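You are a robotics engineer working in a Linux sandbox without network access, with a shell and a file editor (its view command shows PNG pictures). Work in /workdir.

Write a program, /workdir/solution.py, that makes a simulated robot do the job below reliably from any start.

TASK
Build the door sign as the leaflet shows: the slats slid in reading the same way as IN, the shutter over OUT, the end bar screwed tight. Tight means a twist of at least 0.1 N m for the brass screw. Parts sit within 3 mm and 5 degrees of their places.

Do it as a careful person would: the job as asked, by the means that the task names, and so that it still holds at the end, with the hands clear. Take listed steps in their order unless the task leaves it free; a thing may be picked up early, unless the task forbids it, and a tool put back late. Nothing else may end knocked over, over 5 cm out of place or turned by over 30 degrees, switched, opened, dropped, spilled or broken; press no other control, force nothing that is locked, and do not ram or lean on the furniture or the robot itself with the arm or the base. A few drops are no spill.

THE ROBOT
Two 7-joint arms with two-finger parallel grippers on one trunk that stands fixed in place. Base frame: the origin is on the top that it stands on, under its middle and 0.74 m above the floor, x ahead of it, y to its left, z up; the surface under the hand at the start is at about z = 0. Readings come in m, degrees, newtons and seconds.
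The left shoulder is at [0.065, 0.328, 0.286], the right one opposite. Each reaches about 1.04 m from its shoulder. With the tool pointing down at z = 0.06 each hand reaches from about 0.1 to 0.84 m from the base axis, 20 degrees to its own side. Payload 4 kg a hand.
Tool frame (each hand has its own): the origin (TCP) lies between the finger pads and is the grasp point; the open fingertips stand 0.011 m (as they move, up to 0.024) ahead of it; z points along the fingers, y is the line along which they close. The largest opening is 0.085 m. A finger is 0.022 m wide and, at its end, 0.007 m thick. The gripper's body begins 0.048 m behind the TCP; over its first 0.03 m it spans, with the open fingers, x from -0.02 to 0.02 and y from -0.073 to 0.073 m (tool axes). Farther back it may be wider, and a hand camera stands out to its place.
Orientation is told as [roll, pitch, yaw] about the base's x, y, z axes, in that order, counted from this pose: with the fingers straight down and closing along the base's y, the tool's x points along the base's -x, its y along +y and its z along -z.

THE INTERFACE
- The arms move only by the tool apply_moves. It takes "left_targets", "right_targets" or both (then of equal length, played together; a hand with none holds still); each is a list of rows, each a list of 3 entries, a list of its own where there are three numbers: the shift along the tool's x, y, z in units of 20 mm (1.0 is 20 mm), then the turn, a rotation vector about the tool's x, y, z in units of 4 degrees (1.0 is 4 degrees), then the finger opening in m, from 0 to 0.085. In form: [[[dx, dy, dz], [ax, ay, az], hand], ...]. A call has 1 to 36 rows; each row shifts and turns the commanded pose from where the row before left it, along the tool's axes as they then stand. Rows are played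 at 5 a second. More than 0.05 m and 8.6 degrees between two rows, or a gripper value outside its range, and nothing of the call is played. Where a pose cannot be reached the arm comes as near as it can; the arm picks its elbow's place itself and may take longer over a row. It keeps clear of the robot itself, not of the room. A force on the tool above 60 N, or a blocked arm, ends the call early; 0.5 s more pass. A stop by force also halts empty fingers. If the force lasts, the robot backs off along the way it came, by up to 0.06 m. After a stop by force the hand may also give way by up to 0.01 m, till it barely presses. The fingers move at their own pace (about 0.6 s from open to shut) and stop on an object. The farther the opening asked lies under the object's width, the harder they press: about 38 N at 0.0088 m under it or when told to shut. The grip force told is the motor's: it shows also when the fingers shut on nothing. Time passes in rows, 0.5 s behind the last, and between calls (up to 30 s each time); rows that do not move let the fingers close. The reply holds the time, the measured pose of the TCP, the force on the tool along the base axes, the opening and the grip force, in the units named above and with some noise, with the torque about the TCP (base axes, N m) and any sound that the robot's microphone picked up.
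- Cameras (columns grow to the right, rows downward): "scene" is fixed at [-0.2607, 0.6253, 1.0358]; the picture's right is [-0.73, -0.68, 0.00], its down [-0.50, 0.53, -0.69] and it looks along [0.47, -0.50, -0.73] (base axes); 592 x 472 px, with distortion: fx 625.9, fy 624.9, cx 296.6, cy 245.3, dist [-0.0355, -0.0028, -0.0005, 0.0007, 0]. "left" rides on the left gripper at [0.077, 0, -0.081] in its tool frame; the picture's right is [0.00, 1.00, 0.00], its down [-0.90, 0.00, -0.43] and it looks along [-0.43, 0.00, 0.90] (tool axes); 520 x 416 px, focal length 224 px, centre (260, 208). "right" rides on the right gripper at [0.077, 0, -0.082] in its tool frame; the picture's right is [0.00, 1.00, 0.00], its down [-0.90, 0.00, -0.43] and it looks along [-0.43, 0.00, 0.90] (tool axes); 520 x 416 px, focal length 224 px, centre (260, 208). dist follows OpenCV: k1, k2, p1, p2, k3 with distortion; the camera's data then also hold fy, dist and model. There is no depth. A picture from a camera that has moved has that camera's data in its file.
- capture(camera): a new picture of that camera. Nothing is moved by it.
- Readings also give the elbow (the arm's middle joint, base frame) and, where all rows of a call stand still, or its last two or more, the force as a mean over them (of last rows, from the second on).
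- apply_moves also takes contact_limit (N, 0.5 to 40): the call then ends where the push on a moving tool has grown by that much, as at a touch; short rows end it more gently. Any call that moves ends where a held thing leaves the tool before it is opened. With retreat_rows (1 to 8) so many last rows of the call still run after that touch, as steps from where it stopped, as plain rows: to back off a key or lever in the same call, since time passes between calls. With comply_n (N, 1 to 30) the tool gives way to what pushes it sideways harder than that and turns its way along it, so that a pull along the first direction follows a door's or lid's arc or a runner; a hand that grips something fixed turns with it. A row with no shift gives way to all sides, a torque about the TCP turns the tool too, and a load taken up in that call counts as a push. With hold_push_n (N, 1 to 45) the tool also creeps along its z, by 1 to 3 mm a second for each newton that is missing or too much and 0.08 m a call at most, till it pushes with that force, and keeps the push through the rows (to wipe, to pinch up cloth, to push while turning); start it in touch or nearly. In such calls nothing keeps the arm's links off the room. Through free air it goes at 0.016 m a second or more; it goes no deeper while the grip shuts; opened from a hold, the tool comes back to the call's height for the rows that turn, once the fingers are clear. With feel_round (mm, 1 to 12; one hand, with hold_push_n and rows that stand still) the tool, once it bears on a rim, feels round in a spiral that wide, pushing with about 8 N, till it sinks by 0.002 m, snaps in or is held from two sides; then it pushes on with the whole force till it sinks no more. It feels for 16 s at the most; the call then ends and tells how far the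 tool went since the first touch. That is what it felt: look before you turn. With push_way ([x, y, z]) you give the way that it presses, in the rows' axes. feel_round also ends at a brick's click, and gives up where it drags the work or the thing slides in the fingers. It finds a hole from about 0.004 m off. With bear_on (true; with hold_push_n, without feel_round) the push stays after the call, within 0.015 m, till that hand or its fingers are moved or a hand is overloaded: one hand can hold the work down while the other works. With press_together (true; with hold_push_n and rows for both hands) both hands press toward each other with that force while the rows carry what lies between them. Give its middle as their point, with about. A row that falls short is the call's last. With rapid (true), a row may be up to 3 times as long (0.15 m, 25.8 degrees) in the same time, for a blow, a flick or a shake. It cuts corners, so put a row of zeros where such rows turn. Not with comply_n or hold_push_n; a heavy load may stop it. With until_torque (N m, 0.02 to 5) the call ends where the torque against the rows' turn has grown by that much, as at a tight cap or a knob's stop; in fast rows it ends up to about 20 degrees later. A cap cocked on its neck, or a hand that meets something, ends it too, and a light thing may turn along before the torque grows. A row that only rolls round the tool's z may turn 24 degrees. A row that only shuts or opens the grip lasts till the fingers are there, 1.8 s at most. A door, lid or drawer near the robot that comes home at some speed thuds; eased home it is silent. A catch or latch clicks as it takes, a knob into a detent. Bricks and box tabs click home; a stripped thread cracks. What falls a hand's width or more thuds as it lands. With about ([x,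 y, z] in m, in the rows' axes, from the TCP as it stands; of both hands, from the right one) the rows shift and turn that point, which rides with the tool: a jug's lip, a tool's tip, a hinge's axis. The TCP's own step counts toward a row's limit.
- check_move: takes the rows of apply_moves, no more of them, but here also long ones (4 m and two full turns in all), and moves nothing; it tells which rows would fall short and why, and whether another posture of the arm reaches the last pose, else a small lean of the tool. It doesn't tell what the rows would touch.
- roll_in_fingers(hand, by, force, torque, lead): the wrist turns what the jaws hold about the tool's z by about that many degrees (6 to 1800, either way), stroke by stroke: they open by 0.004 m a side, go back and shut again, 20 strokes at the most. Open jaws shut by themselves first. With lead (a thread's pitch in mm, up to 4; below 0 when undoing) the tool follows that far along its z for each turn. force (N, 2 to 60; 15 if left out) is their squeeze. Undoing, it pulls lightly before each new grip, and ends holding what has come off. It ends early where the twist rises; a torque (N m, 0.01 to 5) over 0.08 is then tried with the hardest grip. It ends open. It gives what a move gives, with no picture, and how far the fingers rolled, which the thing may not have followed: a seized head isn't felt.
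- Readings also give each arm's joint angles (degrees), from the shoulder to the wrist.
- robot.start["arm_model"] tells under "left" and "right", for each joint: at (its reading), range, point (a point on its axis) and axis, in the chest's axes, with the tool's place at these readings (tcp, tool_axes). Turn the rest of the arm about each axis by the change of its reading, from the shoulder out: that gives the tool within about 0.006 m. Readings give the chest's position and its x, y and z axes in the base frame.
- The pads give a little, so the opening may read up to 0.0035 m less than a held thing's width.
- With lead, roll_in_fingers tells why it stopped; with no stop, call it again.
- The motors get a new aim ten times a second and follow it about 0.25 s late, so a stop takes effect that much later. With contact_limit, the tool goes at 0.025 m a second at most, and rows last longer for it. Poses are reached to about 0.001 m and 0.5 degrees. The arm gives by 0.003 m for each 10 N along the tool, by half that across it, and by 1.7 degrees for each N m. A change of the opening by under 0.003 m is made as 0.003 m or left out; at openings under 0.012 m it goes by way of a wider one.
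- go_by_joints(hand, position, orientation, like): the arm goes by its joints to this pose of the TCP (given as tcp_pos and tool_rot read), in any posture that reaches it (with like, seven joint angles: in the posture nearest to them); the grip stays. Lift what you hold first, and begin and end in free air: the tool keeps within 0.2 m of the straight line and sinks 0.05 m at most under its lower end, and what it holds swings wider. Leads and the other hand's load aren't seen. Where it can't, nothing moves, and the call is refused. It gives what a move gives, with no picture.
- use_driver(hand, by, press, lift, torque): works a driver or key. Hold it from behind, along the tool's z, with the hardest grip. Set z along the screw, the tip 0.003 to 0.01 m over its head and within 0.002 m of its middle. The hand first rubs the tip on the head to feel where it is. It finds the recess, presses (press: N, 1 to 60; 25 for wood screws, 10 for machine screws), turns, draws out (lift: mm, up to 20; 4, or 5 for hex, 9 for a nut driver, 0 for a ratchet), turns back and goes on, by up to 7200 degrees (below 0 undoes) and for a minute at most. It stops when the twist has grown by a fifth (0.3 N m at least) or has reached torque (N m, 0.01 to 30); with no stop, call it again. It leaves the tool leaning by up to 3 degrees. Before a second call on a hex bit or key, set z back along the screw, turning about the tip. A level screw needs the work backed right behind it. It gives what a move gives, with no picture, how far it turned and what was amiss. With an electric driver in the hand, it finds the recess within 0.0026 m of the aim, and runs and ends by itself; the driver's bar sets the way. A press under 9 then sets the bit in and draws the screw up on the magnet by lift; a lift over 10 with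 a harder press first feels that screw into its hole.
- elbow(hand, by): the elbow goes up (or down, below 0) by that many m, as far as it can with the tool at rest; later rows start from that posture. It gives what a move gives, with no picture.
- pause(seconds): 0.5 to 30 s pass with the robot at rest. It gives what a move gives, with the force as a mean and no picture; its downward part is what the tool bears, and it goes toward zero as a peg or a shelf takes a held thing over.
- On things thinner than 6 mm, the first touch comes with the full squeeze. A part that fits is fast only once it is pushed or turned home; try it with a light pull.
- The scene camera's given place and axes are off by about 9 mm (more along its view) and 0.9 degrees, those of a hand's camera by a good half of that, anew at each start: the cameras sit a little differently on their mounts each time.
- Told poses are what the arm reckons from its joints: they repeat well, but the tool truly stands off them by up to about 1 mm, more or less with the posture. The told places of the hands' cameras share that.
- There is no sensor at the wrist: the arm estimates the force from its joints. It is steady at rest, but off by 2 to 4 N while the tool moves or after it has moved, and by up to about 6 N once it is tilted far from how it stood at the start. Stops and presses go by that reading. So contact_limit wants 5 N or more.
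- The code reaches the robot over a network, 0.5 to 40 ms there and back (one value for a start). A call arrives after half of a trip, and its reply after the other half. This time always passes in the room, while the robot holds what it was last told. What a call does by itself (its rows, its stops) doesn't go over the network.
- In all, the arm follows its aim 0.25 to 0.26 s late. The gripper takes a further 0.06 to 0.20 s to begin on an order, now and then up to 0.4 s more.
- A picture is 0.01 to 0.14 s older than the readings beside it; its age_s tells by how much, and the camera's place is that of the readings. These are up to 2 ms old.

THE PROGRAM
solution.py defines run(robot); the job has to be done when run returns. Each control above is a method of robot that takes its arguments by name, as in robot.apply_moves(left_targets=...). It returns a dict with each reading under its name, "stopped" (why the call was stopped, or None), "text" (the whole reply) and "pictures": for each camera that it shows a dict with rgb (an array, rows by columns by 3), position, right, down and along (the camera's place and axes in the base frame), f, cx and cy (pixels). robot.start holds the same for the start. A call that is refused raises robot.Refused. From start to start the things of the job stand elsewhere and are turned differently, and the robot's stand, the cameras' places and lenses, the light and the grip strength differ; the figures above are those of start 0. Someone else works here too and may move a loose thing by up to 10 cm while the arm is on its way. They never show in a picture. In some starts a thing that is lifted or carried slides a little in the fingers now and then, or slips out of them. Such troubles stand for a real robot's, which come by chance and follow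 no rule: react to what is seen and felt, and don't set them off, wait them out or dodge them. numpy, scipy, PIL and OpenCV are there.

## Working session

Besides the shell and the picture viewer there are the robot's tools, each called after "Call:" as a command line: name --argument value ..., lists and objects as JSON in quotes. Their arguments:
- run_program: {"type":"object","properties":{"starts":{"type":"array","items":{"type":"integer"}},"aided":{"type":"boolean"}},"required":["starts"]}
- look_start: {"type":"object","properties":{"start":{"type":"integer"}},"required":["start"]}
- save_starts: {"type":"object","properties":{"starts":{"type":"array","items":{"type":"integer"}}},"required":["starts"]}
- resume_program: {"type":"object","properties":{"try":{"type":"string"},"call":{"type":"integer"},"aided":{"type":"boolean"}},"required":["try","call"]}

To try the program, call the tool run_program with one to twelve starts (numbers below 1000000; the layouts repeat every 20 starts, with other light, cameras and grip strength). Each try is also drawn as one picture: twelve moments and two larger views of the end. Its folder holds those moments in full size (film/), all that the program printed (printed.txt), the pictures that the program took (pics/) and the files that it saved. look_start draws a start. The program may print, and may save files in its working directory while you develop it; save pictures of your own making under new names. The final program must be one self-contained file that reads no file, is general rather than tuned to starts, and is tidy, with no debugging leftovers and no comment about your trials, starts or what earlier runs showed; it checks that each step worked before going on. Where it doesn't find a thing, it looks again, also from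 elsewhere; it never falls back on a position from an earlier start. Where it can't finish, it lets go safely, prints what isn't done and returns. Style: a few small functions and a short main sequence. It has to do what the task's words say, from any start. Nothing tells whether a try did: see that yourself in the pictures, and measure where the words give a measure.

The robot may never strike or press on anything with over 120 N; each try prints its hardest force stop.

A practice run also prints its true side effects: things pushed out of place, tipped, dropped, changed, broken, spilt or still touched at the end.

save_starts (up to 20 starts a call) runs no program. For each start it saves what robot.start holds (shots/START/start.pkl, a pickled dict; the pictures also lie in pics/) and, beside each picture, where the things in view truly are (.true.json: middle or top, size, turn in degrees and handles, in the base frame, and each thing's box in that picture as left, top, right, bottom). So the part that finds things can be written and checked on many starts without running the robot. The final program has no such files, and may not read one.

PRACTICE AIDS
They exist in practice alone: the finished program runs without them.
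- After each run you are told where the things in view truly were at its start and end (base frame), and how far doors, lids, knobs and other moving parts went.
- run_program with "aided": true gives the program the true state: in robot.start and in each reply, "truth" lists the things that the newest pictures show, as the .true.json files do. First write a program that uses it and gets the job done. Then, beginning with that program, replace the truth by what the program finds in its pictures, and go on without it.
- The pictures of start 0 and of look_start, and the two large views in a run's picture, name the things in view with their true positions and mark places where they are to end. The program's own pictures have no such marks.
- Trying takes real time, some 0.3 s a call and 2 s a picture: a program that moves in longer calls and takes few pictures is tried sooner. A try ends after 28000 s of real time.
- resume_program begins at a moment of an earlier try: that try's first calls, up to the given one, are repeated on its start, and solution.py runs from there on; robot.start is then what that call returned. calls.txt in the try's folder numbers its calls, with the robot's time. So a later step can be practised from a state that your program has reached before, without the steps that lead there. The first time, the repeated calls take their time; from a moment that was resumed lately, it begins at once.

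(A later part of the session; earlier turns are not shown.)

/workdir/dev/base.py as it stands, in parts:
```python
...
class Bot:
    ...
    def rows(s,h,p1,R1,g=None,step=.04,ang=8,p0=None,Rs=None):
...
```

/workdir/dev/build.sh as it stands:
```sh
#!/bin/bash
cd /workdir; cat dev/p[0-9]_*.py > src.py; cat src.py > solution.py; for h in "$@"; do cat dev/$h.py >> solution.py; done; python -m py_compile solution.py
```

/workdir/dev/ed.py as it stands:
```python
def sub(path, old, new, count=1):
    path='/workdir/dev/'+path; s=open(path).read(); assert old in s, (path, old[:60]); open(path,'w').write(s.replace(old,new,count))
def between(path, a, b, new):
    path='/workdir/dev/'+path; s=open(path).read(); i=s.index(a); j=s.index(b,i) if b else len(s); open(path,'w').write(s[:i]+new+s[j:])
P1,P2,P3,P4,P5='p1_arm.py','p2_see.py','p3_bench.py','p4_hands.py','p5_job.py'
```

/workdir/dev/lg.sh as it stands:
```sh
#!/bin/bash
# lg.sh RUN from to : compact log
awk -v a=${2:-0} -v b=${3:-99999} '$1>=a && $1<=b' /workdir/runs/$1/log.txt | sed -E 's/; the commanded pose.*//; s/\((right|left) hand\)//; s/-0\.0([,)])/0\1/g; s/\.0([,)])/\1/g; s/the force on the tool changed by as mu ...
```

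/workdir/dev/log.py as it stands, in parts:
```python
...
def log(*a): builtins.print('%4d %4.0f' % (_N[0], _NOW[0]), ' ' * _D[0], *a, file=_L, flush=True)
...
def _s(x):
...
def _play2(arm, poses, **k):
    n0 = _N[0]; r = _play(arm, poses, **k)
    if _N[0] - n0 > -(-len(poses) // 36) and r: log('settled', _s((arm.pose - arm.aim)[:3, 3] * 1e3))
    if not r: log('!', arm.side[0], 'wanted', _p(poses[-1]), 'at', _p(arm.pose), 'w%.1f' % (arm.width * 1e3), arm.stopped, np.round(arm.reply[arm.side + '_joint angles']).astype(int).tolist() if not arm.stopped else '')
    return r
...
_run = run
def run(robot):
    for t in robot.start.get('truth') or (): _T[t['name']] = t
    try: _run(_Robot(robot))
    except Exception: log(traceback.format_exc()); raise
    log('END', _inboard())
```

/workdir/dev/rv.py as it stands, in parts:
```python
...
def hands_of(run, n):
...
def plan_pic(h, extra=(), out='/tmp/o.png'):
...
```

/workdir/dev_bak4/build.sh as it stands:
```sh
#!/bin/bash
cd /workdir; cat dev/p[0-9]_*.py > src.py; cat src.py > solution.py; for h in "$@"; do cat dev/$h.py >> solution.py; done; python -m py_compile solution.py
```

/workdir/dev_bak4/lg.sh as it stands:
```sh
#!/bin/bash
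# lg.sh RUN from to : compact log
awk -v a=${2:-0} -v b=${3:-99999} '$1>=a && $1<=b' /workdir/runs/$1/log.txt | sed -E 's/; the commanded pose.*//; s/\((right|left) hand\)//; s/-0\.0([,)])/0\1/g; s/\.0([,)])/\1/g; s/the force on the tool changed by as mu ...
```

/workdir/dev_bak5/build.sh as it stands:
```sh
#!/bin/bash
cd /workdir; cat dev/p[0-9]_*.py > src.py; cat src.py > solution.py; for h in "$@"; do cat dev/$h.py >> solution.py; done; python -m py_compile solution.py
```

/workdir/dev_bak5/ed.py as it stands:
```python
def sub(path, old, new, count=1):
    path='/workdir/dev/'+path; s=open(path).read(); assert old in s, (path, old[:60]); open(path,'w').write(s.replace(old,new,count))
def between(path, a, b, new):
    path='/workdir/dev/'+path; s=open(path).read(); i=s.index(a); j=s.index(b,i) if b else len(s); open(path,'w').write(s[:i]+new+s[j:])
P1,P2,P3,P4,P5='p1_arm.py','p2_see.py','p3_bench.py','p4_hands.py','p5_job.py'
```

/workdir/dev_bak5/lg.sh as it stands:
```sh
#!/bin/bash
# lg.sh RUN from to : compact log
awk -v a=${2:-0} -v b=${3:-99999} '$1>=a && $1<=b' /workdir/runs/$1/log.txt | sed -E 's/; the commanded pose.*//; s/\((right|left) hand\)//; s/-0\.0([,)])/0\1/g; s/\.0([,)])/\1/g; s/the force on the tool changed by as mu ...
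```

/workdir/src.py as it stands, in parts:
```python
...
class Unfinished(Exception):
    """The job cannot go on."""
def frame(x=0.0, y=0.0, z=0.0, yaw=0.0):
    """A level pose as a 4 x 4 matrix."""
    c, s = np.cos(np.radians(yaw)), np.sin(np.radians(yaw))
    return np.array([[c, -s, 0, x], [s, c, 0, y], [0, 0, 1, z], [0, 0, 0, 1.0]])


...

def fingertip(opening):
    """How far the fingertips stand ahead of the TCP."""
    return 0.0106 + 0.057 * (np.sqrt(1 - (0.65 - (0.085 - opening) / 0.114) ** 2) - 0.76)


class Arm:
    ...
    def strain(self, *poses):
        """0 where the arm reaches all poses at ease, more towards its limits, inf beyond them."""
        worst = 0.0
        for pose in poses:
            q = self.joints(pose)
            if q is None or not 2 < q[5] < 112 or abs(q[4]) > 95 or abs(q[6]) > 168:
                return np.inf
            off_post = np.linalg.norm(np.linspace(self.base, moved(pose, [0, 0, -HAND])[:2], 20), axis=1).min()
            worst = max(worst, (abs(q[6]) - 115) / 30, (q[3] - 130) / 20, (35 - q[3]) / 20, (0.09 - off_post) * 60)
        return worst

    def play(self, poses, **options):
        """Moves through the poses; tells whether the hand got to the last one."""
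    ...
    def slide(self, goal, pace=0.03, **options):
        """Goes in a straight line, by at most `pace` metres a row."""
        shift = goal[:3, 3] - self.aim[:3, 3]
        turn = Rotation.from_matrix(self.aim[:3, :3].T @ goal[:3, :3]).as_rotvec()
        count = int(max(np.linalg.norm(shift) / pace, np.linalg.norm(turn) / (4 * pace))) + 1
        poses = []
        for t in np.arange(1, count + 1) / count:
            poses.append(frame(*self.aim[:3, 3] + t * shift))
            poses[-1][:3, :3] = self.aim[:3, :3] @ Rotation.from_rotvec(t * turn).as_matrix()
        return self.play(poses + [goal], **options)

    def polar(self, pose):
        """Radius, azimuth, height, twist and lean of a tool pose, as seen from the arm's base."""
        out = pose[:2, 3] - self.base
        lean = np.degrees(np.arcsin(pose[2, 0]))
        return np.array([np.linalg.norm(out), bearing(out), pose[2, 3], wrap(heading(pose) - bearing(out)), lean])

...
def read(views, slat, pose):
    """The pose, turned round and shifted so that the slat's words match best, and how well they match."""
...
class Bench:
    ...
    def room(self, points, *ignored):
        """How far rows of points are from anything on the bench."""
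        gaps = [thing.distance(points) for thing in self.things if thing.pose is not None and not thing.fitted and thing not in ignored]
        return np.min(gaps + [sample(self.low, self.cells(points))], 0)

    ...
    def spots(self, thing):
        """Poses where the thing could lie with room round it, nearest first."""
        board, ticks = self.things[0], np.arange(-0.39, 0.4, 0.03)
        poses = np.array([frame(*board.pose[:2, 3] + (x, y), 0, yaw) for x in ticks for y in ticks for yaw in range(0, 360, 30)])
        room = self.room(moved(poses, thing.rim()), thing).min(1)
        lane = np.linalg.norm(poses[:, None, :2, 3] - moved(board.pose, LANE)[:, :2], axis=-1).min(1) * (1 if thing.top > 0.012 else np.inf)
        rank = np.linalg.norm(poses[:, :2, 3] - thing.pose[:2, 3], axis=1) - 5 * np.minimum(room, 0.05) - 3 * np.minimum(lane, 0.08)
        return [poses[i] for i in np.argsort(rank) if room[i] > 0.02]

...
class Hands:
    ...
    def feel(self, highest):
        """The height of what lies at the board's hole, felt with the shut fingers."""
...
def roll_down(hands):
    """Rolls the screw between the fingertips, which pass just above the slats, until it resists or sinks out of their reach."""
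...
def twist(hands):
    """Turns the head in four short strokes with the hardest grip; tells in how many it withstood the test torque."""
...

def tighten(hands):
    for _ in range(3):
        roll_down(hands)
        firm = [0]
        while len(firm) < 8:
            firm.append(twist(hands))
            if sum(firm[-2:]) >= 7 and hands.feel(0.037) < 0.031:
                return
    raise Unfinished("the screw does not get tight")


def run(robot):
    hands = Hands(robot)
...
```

View /tmp/o.png

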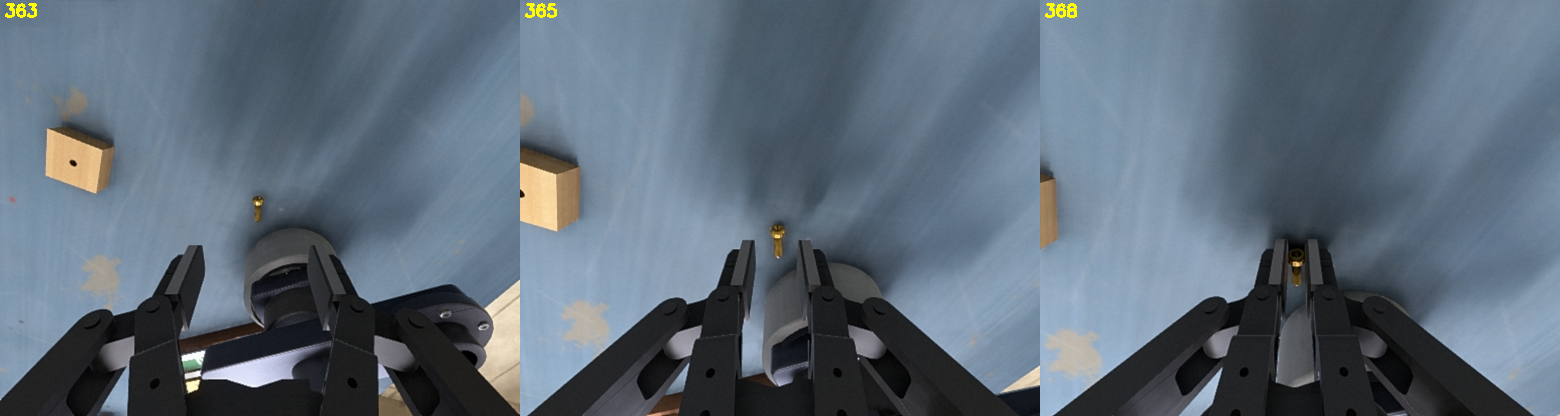

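```bash
cd /workdir; grep -A12 Traceback runs/040_start2/log.txt | tail -4; cd dev; python3 - <<'EOF'
from ed import *
sub(P1, '''def fingertip(opening):''', '''def line(start, goal, pace):
    """Poses in a straight line up to the goal, at most `pace` metres apart and with turns that fit into a row."""
    shift = (goal - start)[:3, 3]
    turn = Rotation.from_matrix(start[:3, :3].T @ goal[:3, :3]).as_rotvec()
    count = int(max(np.linalg.norm(shift) / pace, np.linalg.norm(turn) / min(4 * pace, 0.145))) + 1
    poses = [frame(*start[:3, 3] + shift * step / count) for step in range(1, count + 1)]
    for step, pose in enumerate(poses, 1):
        pose[:3, :3] = start[:3, :3] @ Rotation.from_rotvec(turn * step / count).as_matrix()
    return poses


def fingertip(opening):''')
sub(P1, '''        for pose in poses:
            step = np.linalg.inv(self.aim) @ pose
            turn = Rotation.from_matrix(step[:3, :3]).as_rotvec(degrees=True)
            rows.append([(step[:3, 3] / 0.02).tolist(), (turn / 4).tolist(), self.opening])
            self.aim = pose
''', '''        for goal in poses:
            for pose in line(self.aim, goal, 0.048):
                step = np.linalg.inv(self.aim) @ pose
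                turn = Rotation.from_matrix(step[:3, :3]).as_rotvec(degrees=True)
                rows.append([(step[:3, 3] / 0.02).tolist(), (turn / 4).tolist(), self.opening])
                self.aim = pose
''')
between(P1, '''        shift = goal[:3, 3] - self.aim[:3, 3]
        turn = Rotation.from_matrix(self.aim''', '    def polar', '''        return self.play(line(self.aim, goal, pace) + [goal], **options)

''')
sub(P3, '''        return [poses[i] for i in np.argsort(rank) if room[i] > 0.02]''', '''        return [poses[i] for i in np.argsort(rank) if room[i] > 0.02 and poses[i, 0, 3] > 0.12]''')
sub(P3, '''"""Poses where the thing could lie with room round it, nearest first."""''', '''"""Poses in front of the robot where the thing could lie with room round it, nearest first."""''')
EOF
cd ..; dev/build.sh log resume x1
```

```text
             ~^^^^^^^^^
  File "solution.py", line 1064, in stand_screw
    arm, place = hands.fetch(screw, [frame(HOLE, 0, BAR_TOP, yaw) @ SCREW_STANDING @ SCREW_GRIP for yaw in range(90, 271, 30)], BAR_TOP)
                 ~~~~~~~~~~~^^^^^^^^^^^^^^^^^^^^^^^^^^^^^^^^^^^^^^^^^^^^^^^^^^^^^^^^^^^^^^^^^^^^^^^^^^^^^^^^^^^^^^^^^^^^^^^^^^^^^^^^^^^^
```

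Call:
resume_program --try "039_start2" --call 390 --aided true

```text
start 2: the program ran to its end; ended at 1524 s after 429 calls; force stops 0; side effects: none; picture: runs/041_start2/film.png
truly, at the start (base frame, m): door sign board middle [0.196, 0.098, 0.012], turned 43.0 degrees; name slat middle [0.377, -0.029, 0.006], turned -132.0 degrees; hours slat middle [0.328, 0.067, 0.006], turned -146.0 degrees; shutter middle [0.08, -0.117, 0.011], turned -76.0 degrees; end bar middle [0.204, -0.158, 0.008], turned -121.0 degrees; brass screw middle [0.008, -0.08, 0.004], turned 68.0 degrees; leaflet middle [0.425, -0.185, 0.133], turned -135.0 degrees; cross screwdriver middle [0.351, 0.273, 0.015], turned 121.0 degrees; letter c middle [0.525, 0.183, 0.008], turned -149.0 degrees; letter e middle [0.575, 0.245, 0.008], turned -129.0 degrees; screw holder middle [0.129, -0.179, 0.009], turned -135.0 degrees; letter i middle [0.637, 0.296, 0.008], turned -155.0 degrees; letter a middle [0.688, 0.358, 0.008], turned -125.0 degrees; insulating tape middle [0.757, 0.106, 0.01], turned 45.0 degrees
truly, at the end (base frame, m): door sign board middle [0.129, 0.13, 0.012], turned -4.0 degrees; name slat middle [0.112, 0.167, 0.022], turned -4.0 degrees; hours slat middle [0.109, 0.132, 0.022], turned -4.0 degrees; shutter middle [0.066, 0.099, 0.027], turned 176.0 degrees; end bar middle [0.2, 0.125, 0.018], turned -4.0 degrees; mug middle [0.17, -0.467, 0.048], turned 85.0 degrees; screw holder middle [0.129, -0.179, 0.009], turned -135.0 degrees; cross screwdriver middle [0.351, 0.273, 0.015], turned 121.0 degrees
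```

```bash
cd /workdir; W=170 dev/lg.sh 041_start2 | grep -v -E "confirm|follow|route" | head -70;  W=170 dev/lg.sh 041_start2 | tail -12
```

```text
360 0 stand_screw screw
360 0 fetch screw [7] 0.026
360 0 detour screw [7] -> [2.415,R,(0,0,26.3,180),(168.8,247.8,0,180)] 
360 0 pick R screw (0,0,26.3,180)
363 697 locate [v363] screw [0.004, -0.091] 0.13 OK (4.4,-89.8,0,69.1) true(-0.5,0.1,4,-1.1) tilt82
368 701 pick OK 
368 701 carry R (168.8,247.8,0,180)
371 717 carry OK 
371 717 lower R (168.8,247.8,0,180)
375 722 pick R screw (-11.5,0,25,0.0 p50)
377 728 locate [v377] screw [0.169, 0.248] 0.13 OK (167.7,246.6,0,179.6) true(-1.3,0.7,4,62.4) tilt82
382 734 settled [1.204, 0.219, 1.667]
383 734 pick OK 
383 734 carry R (228.3,117.7,47.9,89.0 p-82)
385 739 carry OK 
386 739 steady R v386 OK [24.2,23.4][[0.25, 0.75], [-0.25, 0.66], [-3, 0.44], [6.25, 0.27], [0.5, 0.6]] true(9.7,1.1,3.1,26.6 p47) tilt 32
386 739 hole v386 [0.199, 1.117]
386 739 fetch -> [R,(70,-5.1,49.3,90.0 p-82)] 
389 744 ! r wanted (204.2,146.5,57.1,87.7 p-32) at (204.8,146.7,65.1,87.5 p-32) w10.3 stopped in row 6 : TOUCH
392 747 ! r wanted (204.3,148.4,57.1,87.7 p-32) at (204.4,148.3,65.3,87.5 p-32) w10.3 stopped in row 5 : TOUCH
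400 757 inspect 0.07 0 -> v400 na(-20.2,35.3,22,0) ho(-21,-0.7,22,0) sh(-60.8,-36.1,27,180) en(70.1,-0.6,18,90) sc(70.1,-0.6,22,110)
400 757 feel 0.04
403 764 ! r wanted (203,124.8,46,87.9) at (202.6,124.7,59.3,88.1) w0.0 stopped in row 7 : TOUCH
404 765 feel -> 0.03528 
404 765 tighten 
404 765 roll_down 
409 774 ! r wanted (209,124.6,47.1,-2.1) at (209,124.9,50.2,-2) w19.9 stopped in row 9 : TOUCH
413 790 roll 180.0 xyz [0.2028, 0.1253, 0.0538] q7 -79.1 
416 806 roll 180.0 xyz [0.2029, 0.1248, 0.0522] q7 -79.9 
419 831 roll 180.0 xyz [0.2, 0.1252, 0.0514] q7 -33.7 
422 845 roll 180.0 xyz [0.2015, 0.1255, 0.0531] q7 -80.6 
425 870 roll 180.0 xyz [0.2015, 0.1239, 0.0516] q7 -43.6 
428 884 roll 180.0 xyz [0.202, 0.1241, 0.0528] q7 -80.7 
431 900 roll 180.0 xyz [0.2019, 0.1242, 0.0519] q7 -80.6 
434 908 settled [0.361, -0.51, 2.3]
435 917 roll 180.0 xyz [0.203, 0.125, 0.0537] q7 -80.7 
438 933 roll 180.0 xyz [0.2046, 0.1242, 0.0524] q7 -80.4 
441 949 roll 180.0 xyz [0.2027, 0.1221, 0.0522] q7 -80.1 
444 974 roll 135.0 xyz [0.2015, 0.1256, 0.0513] q7 -14.4 the twist at the wrist rose to the torque asked for
447 994 roll 2.0 xyz [0.2032, 0.1243, 0.0511] q7 55.0 the twist at the wrist rose to the torque asked for
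450 1011 roll 12.0 xyz [0.2032, 0.1249, 0.0513] q7 48.4 the twist at the wrist rose to the torque asked for
454 1015 inspect 0.07 0 -> v454 na(-20,37,22,0) ho(-20.1,1,21,-1) sh(-59.2,-35.1,27,-180) en(70.1,0.7,18,90) sc(70.1,-0.3,17,-41)
454 1015 twist 
457 1025 ! r wanted (207.7,124.8,47.1,-3.4) at (208,125,50.2,-3.3) w19.9 stopped in row 8 : TOUCH
468 1038 ! r wanted (207.6,123.1,50.2,-21.4) at (207.6,126.5,50.7,9.8) w10.3 stopped in row 2 : the torque grew by the amount asked
486 1064 inspect 0.07 0 -> v486 na(-20.5,35.7,22,1) ho(-21,-0.5,22,0) sh(-59.6,-36.2,27,-179) en(70.1,0.9,18,90) sc(70.1,0.9,17,-43)
486 1064 twist -> 1 
486 1064 twist 
489 1075 ! r wanted (207.7,125.4,47.1,-3.5) at (208.1,125.9,50.5,-3.6) w19.6 stopped in row 8 : TOUCH
500 1088 ! r wanted (207.8,123.9,50.5,-21.5) at (207.3,127.2,50.7,7) w10.8 stopped in row 3 : the torque grew by the amount asked
507 1094 ! r wanted (207.8,123.9,50.5,-21.5) at (208,127.5,50.9,7.7) w10.3 stopped in row 3 : the torque grew by the amount asked
519 1113 inspect 0.07 0 -> v519 na(-20.6,36.7,22,1) ho(-20.1,0.6,22,0) sh(-58.6,-36.2,27,-179) en(71.1,1,18,90) sc(70.1,0.9,17,-45)
519 1113 twist -> 2 
519 1113 twist 
521 1120 settled [0.012, -0.137, -1.898]
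523 1124 ! r wanted (206.9,125.6,47.1,-3.4) at (206.3,125.7,50.5,-3.1) w20.4 stopped in row 6 : TOUCH
528 1129 ! r wanted (205.9,124,50.5,-21.4) at (206.9,126.9,50.8,7.9) w10.3 stopped in row 3 : the torque grew by the amount asked
541 1144 ! r wanted (205.9,124,50.5,-21.4) at (206.3,126.8,50.8,9.6) w10.3 stopped in row 2 : the torque grew by the amount asked
548 1151 ! r wanted (205.9,124,50.5,-21.4) at (206,127,50.5,8.8) w10.3 stopped in row 2 : the torque grew by the amount asked
554 1160 inspect 0.07 0 -> v554 na(-19.5,35.7,22,0) ho(-20.1,0.6,22,0) sh(-58.6,-36.2,27,-179) en(71.1,1,18,90) sc(70.1,0.9,17,-47)
554 1160 twist -> 3 
554 1160 twist 
557 1171 ! r wanted (207,125.6,47.1,-3.6) at (206.4,125.7,50.7,-3.5) w19.6 stopped in row 9 : TOUCH
568 1184 ! r wanted (206.1,124.1,50.7,-21.6) at (206.8,126.5,50.7,6.6) w10.3 stopped in row 2 : the torque grew by the amount asked
575 1191 ! r wanted (206.1,124.1,50.7,-21.6) at (205.9,126.8,50.6,8.5) w10.3 stopped in row 2 : the torque grew by the amount asked
582 1197 ! r wanted (206.1,124.1,50.7,-21.6) at (206.3,126.9,51.4,9.1) w10.3 stopped in row 2 : the torque grew by the amount asked
588 1206 inspect 0.07 0 -> v588 na(-19.5,35.7,22,0) ho(-20.1,0.6,22,0) sh(-58.6,-36.2,27,-179) en(71.1,1,18,90) sc(70.1,0.9,17,-49)
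588 1206 twist -> 3 
588 1206 twist 
591 1217 ! r wanted (207.2,125.3,47.1,-3.6) at (207.1,125.6,50.4,-3.5) w19.6 stopped in row 8 : TOUCH
760 1474 ! r wanted (206.7,123.1,50.5,-22.1) at (207,125.6,50.7,0.9) w10.3 stopped in row 3 : the torque grew by the amount asked
767 1481 ! r wanted (206.7,123.1,50.5,-22.1) at (206.9,125.9,50.7,4) w10.3 stopped in row 3 : the torque grew by the amount asked
773 1491 follow [v773] OK s0.83 (131,130.2,0,-4.1) true(-1,-0.2,12,0.1) tilt0
773 1491 inspect 0.07 0 -> v773 na(-19.5,35.7,22,0) ho(-20.1,0.6,22,0) sh(-58.6,-36.2,27,180) en(71.2,0,18,90) sc(70.2,-0.1,17,-55)
773 1491 twist -> 4 
773 1491 feel 0.037
776 1498 ! r wanted (200.8,125.1,46,85.9) at (201.4,125.7,54.2,86) w0.0 stopped in row 8 : TOUCH
777 1499 feel -> 0.03018 
777 1499 push_home shutter -0.03575 0.012
786 1511 follow [v786] OK s0.89 (129.9,131.3,0,-4.3) true(-0.8,-1.4,12,0.3) tilt0
786 1511 inspect -0.0203 -0.03575 -> v786 na(-19.5,35.7,22,0) ho(-20.1,0.6,22,0) sh(-60.7,-35.3,27,180) en(71.2,0,18,90) sc(70.2,-0.1,17,-55)
789 1524 END na(-19.5,35.7,22,0) ho(-20.1,0.6,22,0) sh(-60.7,-35.3,27,180) en(71.2,0,18,90) sc(70.2,-0.1,17,-55)
```

```bash
cd /workdir/dev; python3 - <<'EOF'
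from ed import *
between(P5, 'def tighten(', 'def run(', '''def tighten(hands):
    for _ in range(3):
        roll_down(hands)
        firm = [twist(hands) for _ in range(3)]
        while len(firm) < 9:
            firm.append(twist(hands))
            if sum(firm[-2:]) >= 6 and hands.feel(0.037) < 0.031:
                return
    raise Unfinished("the screw does not get tight")


''')
s=open('log.py').read()
s=s.replace("    if not r: log('!',", "    if not r and 'torque' in str(arm.stopped): log('firm', 'w%.1f' % (arm.width * 1e3), arm.reply[arm.side + '_gripper_force'], arm.reply[arm.side + '_moment'][2])\n    elif not r and 'as much as was asked' in str(arm.stopped): log('touch', arm.side[0], _s(np.round((arm.pose - poses[-1])[:3, 3] * 1e3, 1)), 'tip %.1f' % ((arm.pose[2, 3] - fingertip(arm.width)) * 1e3), 'w%.1f' % (arm.width * 1e3))\n    elif not r: log('!',")
open('log.py','w').write(s)
EOF
cd ..
dev/build.sh log; rm -rf dev_bak6; cp -r dev dev_bak6
```

```text
(no output)
```

Call:
run_program --starts '[1,4,5,6,7,9,10,12,14,17,19,2]' --aided true

```text
start 1: the program ran to its end; ended at 834 s after 412 calls; force stops 0; side effects: none; picture: runs/042_start1/film.png
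truly, at the start (base frame, m): door sign board middle [0.157, -0.571, 0.012], turned 113.0 degrees; name slat middle [0.436, -0.445, 0.006], turned -104.0 degrees; hours slat middle [0.306, -0.578, 0.006], turned -82.0 degrees; shutter middle [0.432, -0.586, 0.011], turned -5.0 degrees; end bar middle [0.325, -0.424, 0.008], turned 134.0 degrees; brass screw middle [0.398, -0.844, 0.004], turned -90.0 degrees; letter i middle [0.441, -0.04, 0.008], turned -110.0 degrees; steel parts dish middle [0.64, 0.08, 0.021], turned 90.0 degrees; letter a middle [0.433, 0.04, 0.008], turned -80.0 degrees; insulating tape middle [0.66, -0.09, 0.01], turned 90.0 degrees; letter e middle [0.433, -0.12, 0.008], turned -84.0 degrees; letter m middle [0.441, 0.12, 0.008], turned -95.0 degrees; letter c middle [0.441, -0.199, 0.008], turned -104.0 degrees; screw holder middle [0.418, -0.735, 0.009], turned -90.0 degrees; letter s middle [0.433, 0.2, 0.008], turned -75.0 degrees; name board middle [0.298, 0.08, 0.013], turned -90.0 degrees
truly, at the end (base frame, m): door sign board middle [0.142, -0.668, 0.012], turned 35.0 degrees; name slat middle [0.105, -0.651, 0.022], turned 36.0 degrees; hours slat middle [0.126, -0.68, 0.022], turned 36.0 degrees; shutter middle [0.114, -0.733, 0.027], turned -144.0 degrees; end bar middle [0.199, -0.628, 0.018], turned 35.0 degrees; brass screw middle [0.199, -0.627, 0.017], turned 15.0 degrees; cross screwdriver middle [0.338, -0.293, 0.015], turned 162.0 degrees; letter l middle [0.433, 0.36, 0.008], turned -82.0 degrees

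start 4: the program ran to its end; ended at 791 s after 485 calls; force stops 0; side effects: none; picture: runs/042_start4/film.png
truly, at the start (base frame, m): door sign board middle [0.248, 0.118, 0.012], turned -105.0 degrees; name slat middle [0.471, 0.143, 0.006], turned -94.0 degrees; hours slat middle [0.38, 0.18, 0.006], turned -87.0 degrees; shutter middle [0.264, -0.073, 0.011], turned 113.0 degrees; end bar middle [0.365, -0.112, 0.008], turned -177.0 degrees; brass screw middle [0.352, -0.223, 0.004], turned 44.0 degrees; letter c middle [0.441, 0.401, 0.008], turned -104.0 degrees; screw holder middle [0.418, -0.135, 0.009], turned -90.0 degrees; letter e middle [0.433, 0.48, 0.008], turned -84.0 degrees; leaflet middle [0.626, 0.01, 0.133], turned -91.0 degrees; letter i middle [0.441, 0.56, 0.008], turned -110.0 degrees; insulating tape middle [0.66, 0.51, 0.01], turned 90.0 degrees; cross screwdriver middle [0.234, 0.342, 0.015], turned -144.0 degrees; letter a middle [0.433, 0.64, 0.008], turned -80.0 degrees; steel parts dish middle [0.64, 0.68, 0.021], turned 90.0 degrees
truly, at the end (base frame, m): door sign board middle [0.212, 0.13, 0.012], turned -105.0 degrees; name slat middle [0.252, 0.141, 0.022], turned -105.0 degrees; hours slat middle [0.297, 0.024, 0.006], turned -132.0 degrees; shutter middle [0.275, -0.096, 0.011], turned 107.0 degrees; end bar middle [0.365, -0.112, 0.008], turned -177.0 degrees; brass screw middle [0.352, -0.223, 0.004], turned 44.0 degrees; cross screwdriver middle [0.234, 0.342, 0.015], turned -144.0 degrees; name board middle [0.298, 0.68, 0.013], turned -90.0 degrees; letter e middle [0.433, 0.48, 0.008], turned -84.0 degrees; letter i middle [0.441, 0.56, 0.008], turned -110.0 degrees
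Stopped: the hours slat could not be brought to the board. Not done: slide in the hours slat, slide the shutter over OUT, set the end bar, put in the screw, tighten the screw, make sure that the shutter still covers OUT

start 5: the program ran to its end; ended at 1268 s after 781 calls; force stops 0; side effects: none; picture: runs/042_start5/film.png
truly, at the start (base frame, m): door sign board middle [0.158, -0.128, 0.012], turned -79.0 degrees; name slat middle [0.373, 0.074, 0.006], turned -101.0 degrees; hours slat middle [0.189, 0.079, 0.006], turned -46.0 degrees; shutter middle [0.356, -0.141, 0.011], turned -113.0 degrees; end bar middle [0.428, -0.329, 0.008], turned 137.0 degrees; brass screw middle [0.222, -0.299, 0.004], turned 21.0 degrees; leaflet middle [0.568, 0.035, 0.133], turned -93.0 degrees; screw holder middle [0.368, -0.235, 0.009], turned -90.0 degrees; mug middle [0.6, -0.41, 0.048], turned 130.0 degrees; cross screwdriver middle [0.221, 0.203, 0.015], turned 174.0 degrees; letter c middle [0.391, 0.301, 0.008], turned -104.0 degrees
truly, at the end (base frame, m): door sign board middle [0.179, -0.086, 0.012], turned 10.0 degrees; name slat middle [0.153, -0.054, 0.022], turned 10.0 degrees; hours slat middle [0.159, -0.089, 0.022], turned 10.0 degrees; shutter middle [0.125, -0.131, 0.027], turned -170.0 degrees; end bar middle [0.244, 0.064, 0.009], turned -90.0 degrees; brass screw middle [0.222, -0.299, 0.004], turned 21.0 degrees; name board middle [0.248, 0.58, 0.013], turned -90.0 degrees; letter a middle [0.383, 0.54, 0.008], turned -80.0 degrees; letter i middle [0.391, 0.46, 0.008], turned -110.0 degrees; cross screwdriver middle [0.221, 0.203, 0.015], turned 174.0 degrees; letter e middle [0.383, 0.38, 0.008], turned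 -84.0 degrees; letter m middle [0.391, 0.62, 0.008], turned -95.0 degrees; letter s middle [0.383, 0.7, 0.008], turned -75.0 degrees; letter c middle [0.391, 0.301, 0.008], turned -104.0 degrees
Stopped: the end bar is not in its pocket. Not done: set the end bar, put in the screw, tighten the screw, make sure that the shutter still covers OUT

start 6: the program ran to its end; ended at 820 s after 451 calls; force stops 0; side effects: none; picture: runs/042_start6/film.png
truly, at the start (base frame, m): door sign board middle [0.246, 0.087, 0.012], turned -43.0 degrees; name slat middle [0.494, 0.086, 0.006], turned -97.0 degrees; hours slat middle [0.412, 0.172, 0.006], turned -90.0 degrees; shutter middle [0.241, -0.11, 0.011], turned 95.0 degrees; end bar middle [0.421, -0.001, 0.008], turned -173.0 degrees; brass screw middle [0.49, -0.159, 0.004], turned 61.0 degrees; screw holder middle [0.418, -0.135, 0.009], turned -90.0 degrees; letter c middle [0.441, 0.401, 0.008], turned -104.0 degrees; leaflet middle [0.632, 0.07, 0.133], turned -90.0 degrees; letter e middle [0.433, 0.48, 0.008], turned -84.0 degrees; cross screwdriver middle [0.237, 0.31, 0.015], turned -168.0 degrees; letter i middle [0.441, 0.56, 0.008], turned -110.0 degrees; letter a middle [0.433, 0.64, 0.008], turned -80.0 degrees; insulating tape middle [0.66, 0.51, 0.01], turned 90.0 degrees
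truly, at the end (base frame, m): door sign board middle [0.244, 0.093, 0.012], turned -58.0 degrees; name slat middle [0.264, 0.129, 0.022], turned -58.0 degrees; hours slat middle [0.234, 0.11, 0.022], turned -58.0 degrees; end bar middle [0.281, 0.034, 0.018], turned 122.0 degrees; cross screwdriver middle [0.237, 0.31, 0.015], turned -168.0 degrees; name board middle [0.298, 0.68, 0.013], turned -90.0 degrees; letter e middle [0.433, 0.48, 0.008], turned -84.0 degrees; letter i middle [0.441, 0.56, 0.008], turned -110.0 degrees; letter c middle [0.441, 0.401, 0.008], turned -104.0 degrees

start 7: the program ran to its end; ended at 881 s after 442 calls; force stops 0; side effects: none; picture: runs/042_start7/film.png
truly, at the start (base frame, m): door sign board middle [0.194, 0.005, 0.012], turned -113.0 degrees; name slat middle [0.408, 0.035, 0.006], turned -92.0 degrees; hours slat middle [0.355, -0.053, 0.006], turned -90.0 degrees; shutter middle [0.463, -0.299, 0.011], turned -94.0 degrees; end bar middle [0.159, -0.2, 0.008], turned 15.0 degrees; brass screw middle [0.329, -0.178, 0.004], turned 157.0 degrees; leaflet middle [0.582, -0.03, 0.133], turned -90.0 degrees; mug middle [0.6, -0.41, 0.048], turned 130.0 degrees; screw holder middle [0.368, -0.235, 0.009], turned -90.0 degrees; letter c middle [0.391, 0.301, 0.008], turned -104.0 degrees; cross screwdriver middle [0.231, 0.215, 0.015], turned 158.0 degrees; letter e middle [0.383, 0.38, 0.008], turned -84.0 degrees; insulating tape middle [0.61, 0.41, 0.01], turned 90.0 degrees
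truly, at the end (base frame, m): door sign board middle [0.197, 0.031, 0.012], turned -70.0 degrees; name slat middle [0.225, 0.061, 0.022], turned -70.0 degrees; hours slat middle [0.191, 0.049, 0.022], turned -70.0 degrees; shutter middle [0.143, 0.076, 0.027], turned 110.0 degrees; end bar middle [0.22, -0.035, 0.018], turned 110.0 degrees; brass screw middle [0.221, -0.035, 0.017], turned -140.0 degrees; name board middle [0.248, 0.58, 0.013], turned -90.0 degrees; letter a middle [0.383, 0.54, 0.008], turned -80.0 degrees; letter i middle [0.391, 0.46, 0.008], turned -110.0 degrees; cross screwdriver middle [0.231, 0.215, 0.015], turned 158.0 degrees; letter c middle [0.391, 0.301, 0.008], turned -104.0 degrees

start 9: the program ran to its end; ended at 707 s after 459 calls; force stops 0; side effects: none; picture: runs/042_start9/film.png
truly, at the start (base frame, m): door sign board middle [0.2, 0.006, 0.012], turned 59.0 degrees; name slat middle [0.465, 0.142, 0.006], turned 104.0 degrees; hours slat middle [0.383, 0.068, 0.006], turned -89.0 degrees; shutter middle [0.28, -0.307, 0.011], turned 117.0 degrees; end bar middle [0.48, -0.132, 0.008], turned 12.0 degrees; brass screw middle [0.442, 0.002, 0.004], turned 28.0 degrees; mug middle [0.65, -0.36, 0.048], turned 130.0 degrees; cross screwdriver middle [0.295, 0.234, 0.015], turned 180.0 degrees; leaflet middle [0.632, 0.02, 0.133], turned -90.0 degrees; screw holder middle [0.418, -0.185, 0.009], turned -90.0 degrees; letter c middle [0.441, 0.351, 0.008], turned -104.0 degrees; light switch rocker middle [0.736, -0.35, 0.553], turned to 7.0 degrees (shut -7.0, open 7.0); letter e middle [0.433, 0.43, 0.008], turned -84.0 degrees; letter i middle [0.441, 0.51, 0.008], turned -110.0 degrees
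truly, at the end (base frame, m): door sign board middle [0.195, 0.001, 0.012], turned 45.0 degrees; name slat middle [0.156, 0.012, 0.022], turned 44.0 degrees; hours slat middle [0.18, -0.013, 0.022], turned 45.0 degrees; shutter middle [0.178, -0.067, 0.027], turned 45.0 degrees; end bar middle [0.245, 0.051, 0.018], turned 45.0 degrees; name board middle [0.298, 0.63, 0.013], turned -90.0 degrees; cross screwdriver middle [0.295, 0.234, 0.015], turned 180.0 degrees; letter e middle [0.433, 0.43, 0.008], turned -84.0 degrees; letter a middle [0.433, 0.59, 0.008], turned -80.0 degrees; letter i middle [0.441, 0.51, 0.008], turned -110.0 degrees
truly, parts that move: light switch rocker turns from -7 (shut) to 7 (open) degrees: 7 at the start, 7 to 7 on the way, 7 at the end
Stopped: the screw could not be brought to the board. Not done: put in the screw, tighten the screw, make sure that the shutter still covers OUT

start 10: the program ran to its end; ended at 986 s after 503 calls; force stops 0; side effects: none; picture: runs/042_start10/film.png
truly, at the start (base frame, m): door sign board middle [0.216, 0.128, 0.012], turned 91.0 degrees; name slat middle [0.435, 0.146, 0.006], turned -86.0 degrees; hours slat middle [0.37, 0.138, 0.006], turned -84.0 degrees; shutter middle [0.269, -0.05, 0.011], turned -139.0 degrees; end bar middle [0.385, -0.08, 0.008], turned 98.0 degrees; brass screw middle [0.423, 0.008, 0.004], turned -145.0 degrees; letter c middle [0.391, 0.401, 0.008], turned -104.0 degrees; leaflet middle [0.582, 0.07, 0.133], turned -90.0 degrees; letter e middle [0.383, 0.48, 0.008], turned -84.0 degrees; screw holder middle [0.368, -0.135, 0.009], turned -90.0 degrees; insulating tape middle [0.61, 0.51, 0.01], turned 90.0 degrees; cross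 screwdriver middle [0.32, 0.297, 0.015], turned 179.0 degrees; letter i middle [0.391, 0.56, 0.008], turned -110.0 degrees; mug middle [0.6, -0.31, 0.048], turned 130.0 degrees; letter a middle [0.383, 0.64, 0.008], turned -80.0 degrees; steel parts dish middle [0.59, 0.68, 0.021], turned 90.0 degrees
truly, at the end (base frame, m): door sign board middle [0.19, 0.086, 0.012], turned 31.0 degrees; name slat middle [0.155, 0.107, 0.022], turned 31.0 degrees; hours slat middle [0.173, 0.076, 0.022], turned 31.0 degrees; shutter middle [0.157, 0.024, 0.027], turned -149.0 degrees; end bar middle [0.251, 0.123, 0.018], turned -149.0 degrees; brass screw middle [0.25, 0.123, 0.017], turned 132.0 degrees; name board middle [0.248, 0.68, 0.013], turned -90.0 degrees; letter e middle [0.383, 0.48, 0.008], turned -84.0 degrees; letter i middle [0.391, 0.56, 0.008], turned -110.0 degrees; cross screwdriver middle [0.32, 0.297, 0.015], turned 179.0 degrees; letter c middle [0.391, 0.401, 0.008], turned -104.0 degrees; letter a middle [0.383, 0.64, 0.008], turned -80.0 degrees; letter m middle [0.391, 0.72, 0.008], turned -95.0 degrees

start 12: the program ran to its end; ended at 1147 s after 709 calls; force stops 0; side effects: none; picture: runs/042_start12/film.png
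truly, at the start (base frame, m): door sign board middle [0.255, 0.072, 0.012], turned -72.0 degrees; name slat middle [0.454, 0.183, 0.006], turned 94.0 degrees; hours slat middle [0.395, 0.161, 0.006], turned -91.0 degrees; shutter middle [0.281, -0.16, 0.011], turned 117.0 degrees; end bar middle [0.429, 0.007, 0.008], turned 80.0 degrees; brass screw middle [0.367, -0.085, 0.004], turned 143.0 degrees; screw holder middle [0.418, -0.135, 0.009], turned -90.0 degrees; cross screwdriver middle [0.241, 0.289, 0.015], turned -156.0 degrees; letter c middle [0.441, 0.401, 0.008], turned -104.0 degrees; leaflet middle [0.628, 0.07, 0.133], turned -90.0 degrees; letter e middle [0.433, 0.48, 0.008], turned -84.0 degrees; mug middle [0.65, -0.31, 0.048], turned 130.0 degrees; letter i middle [0.441, 0.56, 0.008], turned -110.0 degrees
truly, at the end (base frame, m): door sign board middle [0.252, 0.081, 0.012], turned -72.0 degrees; name slat middle [0.28, 0.111, 0.022], turned -73.0 degrees; hours slat middle [0.246, 0.101, 0.022], turned -72.0 degrees; shutter middle [0.199, 0.128, 0.027], turned 108.0 degrees; end bar middle [0.273, 0.015, 0.018], turned 108.0 degrees; brass screw middle [0.301, -0.257, 0.004], turned 114.0 degrees; cross screwdriver middle [0.241, 0.289, 0.015], turned -156.0 degrees; name board middle [0.298, 0.68, 0.013], turned -90.0 degrees; letter c middle [0.441, 0.401, 0.008], turned -104.0 degrees
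Stopped: the screw could not be brought to the board. Not done: put in the screw, tighten the screw, make sure that the shutter still covers OUT

start 14: the program ran to its end; ended at 1031 s after 517 calls; force stops 0; side effects: none; picture: runs/042_start14/film.png
truly, at the start (base frame, m): door sign board middle [0.191, 0.093, 0.012], turned 99.0 degrees; name slat middle [0.459, 0.156, 0.006], turned -87.0 degrees; hours slat middle [0.318, 0.07, 0.006], turned -102.0 degrees; shutter middle [0.313, -0.092, 0.011], turned 178.0 degrees; end bar middle [0.398, -0.004, 0.008], turned -8.0 degrees; brass screw middle [0.475, -0.069, 0.004], turned -26.0 degrees; letter c middle [0.441, 0.401, 0.008], turned -104.0 degrees; leaflet middle [0.609, -0.01, 0.133], turned -87.0 degrees; screw holder middle [0.418, -0.135, 0.009], turned -90.0 degrees; letter e middle [0.433, 0.48, 0.008], turned -84.0 degrees; cross screwdriver middle [0.222, 0.342, 0.015], turned -148.0 degrees; letter i middle [0.441, 0.56, 0.008], turned -110.0 degrees; insulating tape middle [0.66, 0.51, 0.01], turned 90.0 degrees; mug middle [0.65, -0.31, 0.048], turned 130.0 degrees; letter a middle [0.433, 0.64, 0.008], turned -80.0 degrees
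truly, at the end (base frame, m): door sign board middle [0.16, 0.129, 0.012], turned 23.0 degrees; name slat middle [0.127, 0.154, 0.022], turned 23.0 degrees; hours slat middle [0.142, 0.121, 0.022], turned 23.0 degrees; shutter middle [0.118, 0.072, 0.027], turned 23.0 degrees; end bar middle [0.224, 0.157, 0.018], turned 23.0 degrees; letter e middle [0.433, 0.48, 0.008], turned -84.0 degrees; letter c middle [0.441, 0.401, 0.008], turned -104.0 degrees

start 17: the program ran to its end; ended at 1001 s after 511 calls; force stops 0; side effects: none; picture: runs/042_start17/film.png
truly, at the start (base frame, m): door sign board middle [0.213, 0.015, 0.012], turned 95.0 degrees; name slat middle [0.412, 0.131, 0.006], turned -94.0 degrees; hours slat middle [0.336, 0.038, 0.006], turned -92.0 degrees; shutter middle [0.485, -0.266, 0.011], turned -92.0 degrees; end bar middle [0.422, -0.042, 0.008], turned -178.0 degrees; brass screw middle [0.19, -0.214, 0.004], turned -155.0 degrees; leaflet middle [0.565, 0.085, 0.133], turned -86.0 degrees; screw holder middle [0.368, -0.185, 0.009], turned -90.0 degrees; letter c middle [0.391, 0.351, 0.008], turned -104.0 degrees; cross screwdriver middle [0.278, 0.261, 0.015], turned 177.0 degrees; letter e middle [0.383, 0.43, 0.008], turned -84.0 degrees; mug middle [0.6, -0.36, 0.048], turned 130.0 degrees; insulating tape middle [0.61, 0.46, 0.01], turned 90.0 degrees; letter i middle [0.391, 0.51, 0.008], turned -110.0 degrees
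truly, at the end (base frame, m): door sign board middle [0.169, -0.013, 0.012], turned 48.0 degrees; name slat middle [0.129, -0.004, 0.022], turned 48.0 degrees; hours slat middle [0.157, -0.027, 0.022], turned 49.0 degrees; shutter middle [0.156, -0.082, 0.027], turned -131.0 degrees; end bar middle [0.216, 0.039, 0.018], turned -132.0 degrees; brass screw middle [0.216, 0.039, 0.017], turned 79.0 degrees; name board middle [0.248, 0.63, 0.013], turned -90.0 degrees; letter e middle [0.383, 0.43, 0.008], turned -84.0 degrees; letter i middle [0.391, 0.51, 0.008], turned -110.0 degrees; cross screwdriver middle [0.278, 0.261, 0.015], turned 177.0 degrees; letter c middle [0.391, 0.351, 0.008], turned -104.0 degrees

start 19: the program ran to its end; ended at 1868 s after 1214 calls; force stops 0; side effects: none; picture: runs/042_start19/film.png
truly, at the start (base frame, m): door sign board middle [0.234, 0.022, 0.012], turned -92.0 degrees; name slat middle [0.456, 0.109, 0.006], turned -88.0 degrees; hours slat middle [0.35, 0.034, 0.006], turned -88.0 degrees; shutter middle [0.446, -0.14, 0.011], turned 61.0 degrees; end bar middle [0.198, -0.135, 0.008], turned -94.0 degrees; brass screw middle [0.501, -0.05, 0.004], turned -46.0 degrees; screw holder middle [0.418, -0.235, 0.009], turned -90.0 degrees; letter c middle [0.441, 0.301, 0.008], turned -104.0 degrees; leaflet middle [0.632, -0.03, 0.133], turned -90.0 degrees; mug middle [0.65, -0.41, 0.048], turned 130.0 degrees; cross screwdriver middle [0.244, 0.227, 0.015], turned 155.0 degrees; letter e middle [0.433, 0.38, 0.008], turned -84.0 degrees; letter i middle [0.441, 0.46, 0.008], turned -110.0 degrees; insulating tape middle [0.66, 0.41, 0.01], turned 90.0 degrees
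truly, at the end (base frame, m): door sign board middle [0.203, 0.022, 0.012], turned -68.0 degrees; name slat middle [0.229, 0.054, 0.022], turned -68.0 degrees; hours slat middle [0.195, 0.041, 0.022], turned -68.0 degrees; shutter middle [0.147, 0.064, 0.027], turned 112.0 degrees; end bar middle [0.229, -0.042, 0.018], turned -68.0 degrees; brass screw middle [0.229, -0.042, 0.017], turned -151.0 degrees; name board middle [0.298, 0.58, 0.013], turned -90.0 degrees; cross screwdriver middle [0.244, 0.227, 0.015], turned 155.0 degrees; letter a middle [0.433, 0.54, 0.008], turned -80.0 degrees; letter i middle [0.441, 0.46, 0.008], turned -110.0 degrees; letter e middle [0.433, 0.38, 0.008], turned -84.0 degrees
Stopped: the screw does not get tight. Not done: tighten the screw, make sure that the shutter still covers OUT

start 2: the program did not end by itself; ended at 106 s after 49 calls; force stops 0; side effects: none; picture: runs/042_start2/film.png
truly, at the start (base frame, m): door sign board middle [0.196, 0.098, 0.012], turned 43.0 degrees; name slat middle [0.377, -0.029, 0.006], turned -132.0 degrees; hours slat middle [0.328, 0.067, 0.006], turned -146.0 degrees; shutter middle [0.08, -0.117, 0.011], turned -76.0 degrees; end bar middle [0.204, -0.158, 0.008], turned -121.0 degrees; brass screw middle [0.008, -0.08, 0.004], turned 68.0 degrees; leaflet middle [0.425, -0.185, 0.133], turned -135.0 degrees; cross screwdriver middle [0.351, 0.273, 0.015], turned 121.0 degrees; letter c middle [0.525, 0.183, 0.008], turned -149.0 degrees; letter e middle [0.575, 0.245, 0.008], turned -129.0 degrees; screw holder middle [0.129, -0.179, 0.009], turned -135.0 degrees; letter i middle [0.637, 0.296, 0.008], turned -155.0 degrees; letter a middle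 [0.688, 0.358, 0.008], turned -125.0 degrees; insulating tape middle [0.757, 0.106, 0.01], turned 45.0 degrees
truly, at the end (base frame, m): door sign board middle [0.196, 0.098, 0.012], turned 43.0 degrees; name slat middle [0.377, -0.029, 0.006], turned -132.0 degrees; hours slat middle [0.328, 0.067, 0.006], turned -146.0 degrees; shutter middle [0.08, -0.117, 0.011], turned -76.0 degrees; end bar middle [0.204, -0.158, 0.008], turned -121.0 degrees; brass screw middle [0.008, -0.08, 0.004], turned 68.0 degrees; screw holder middle [0.129, -0.179, 0.009], turned -135.0 degrees; cross screwdriver middle [0.351, 0.273, 0.015], turned 121.0 degrees
```

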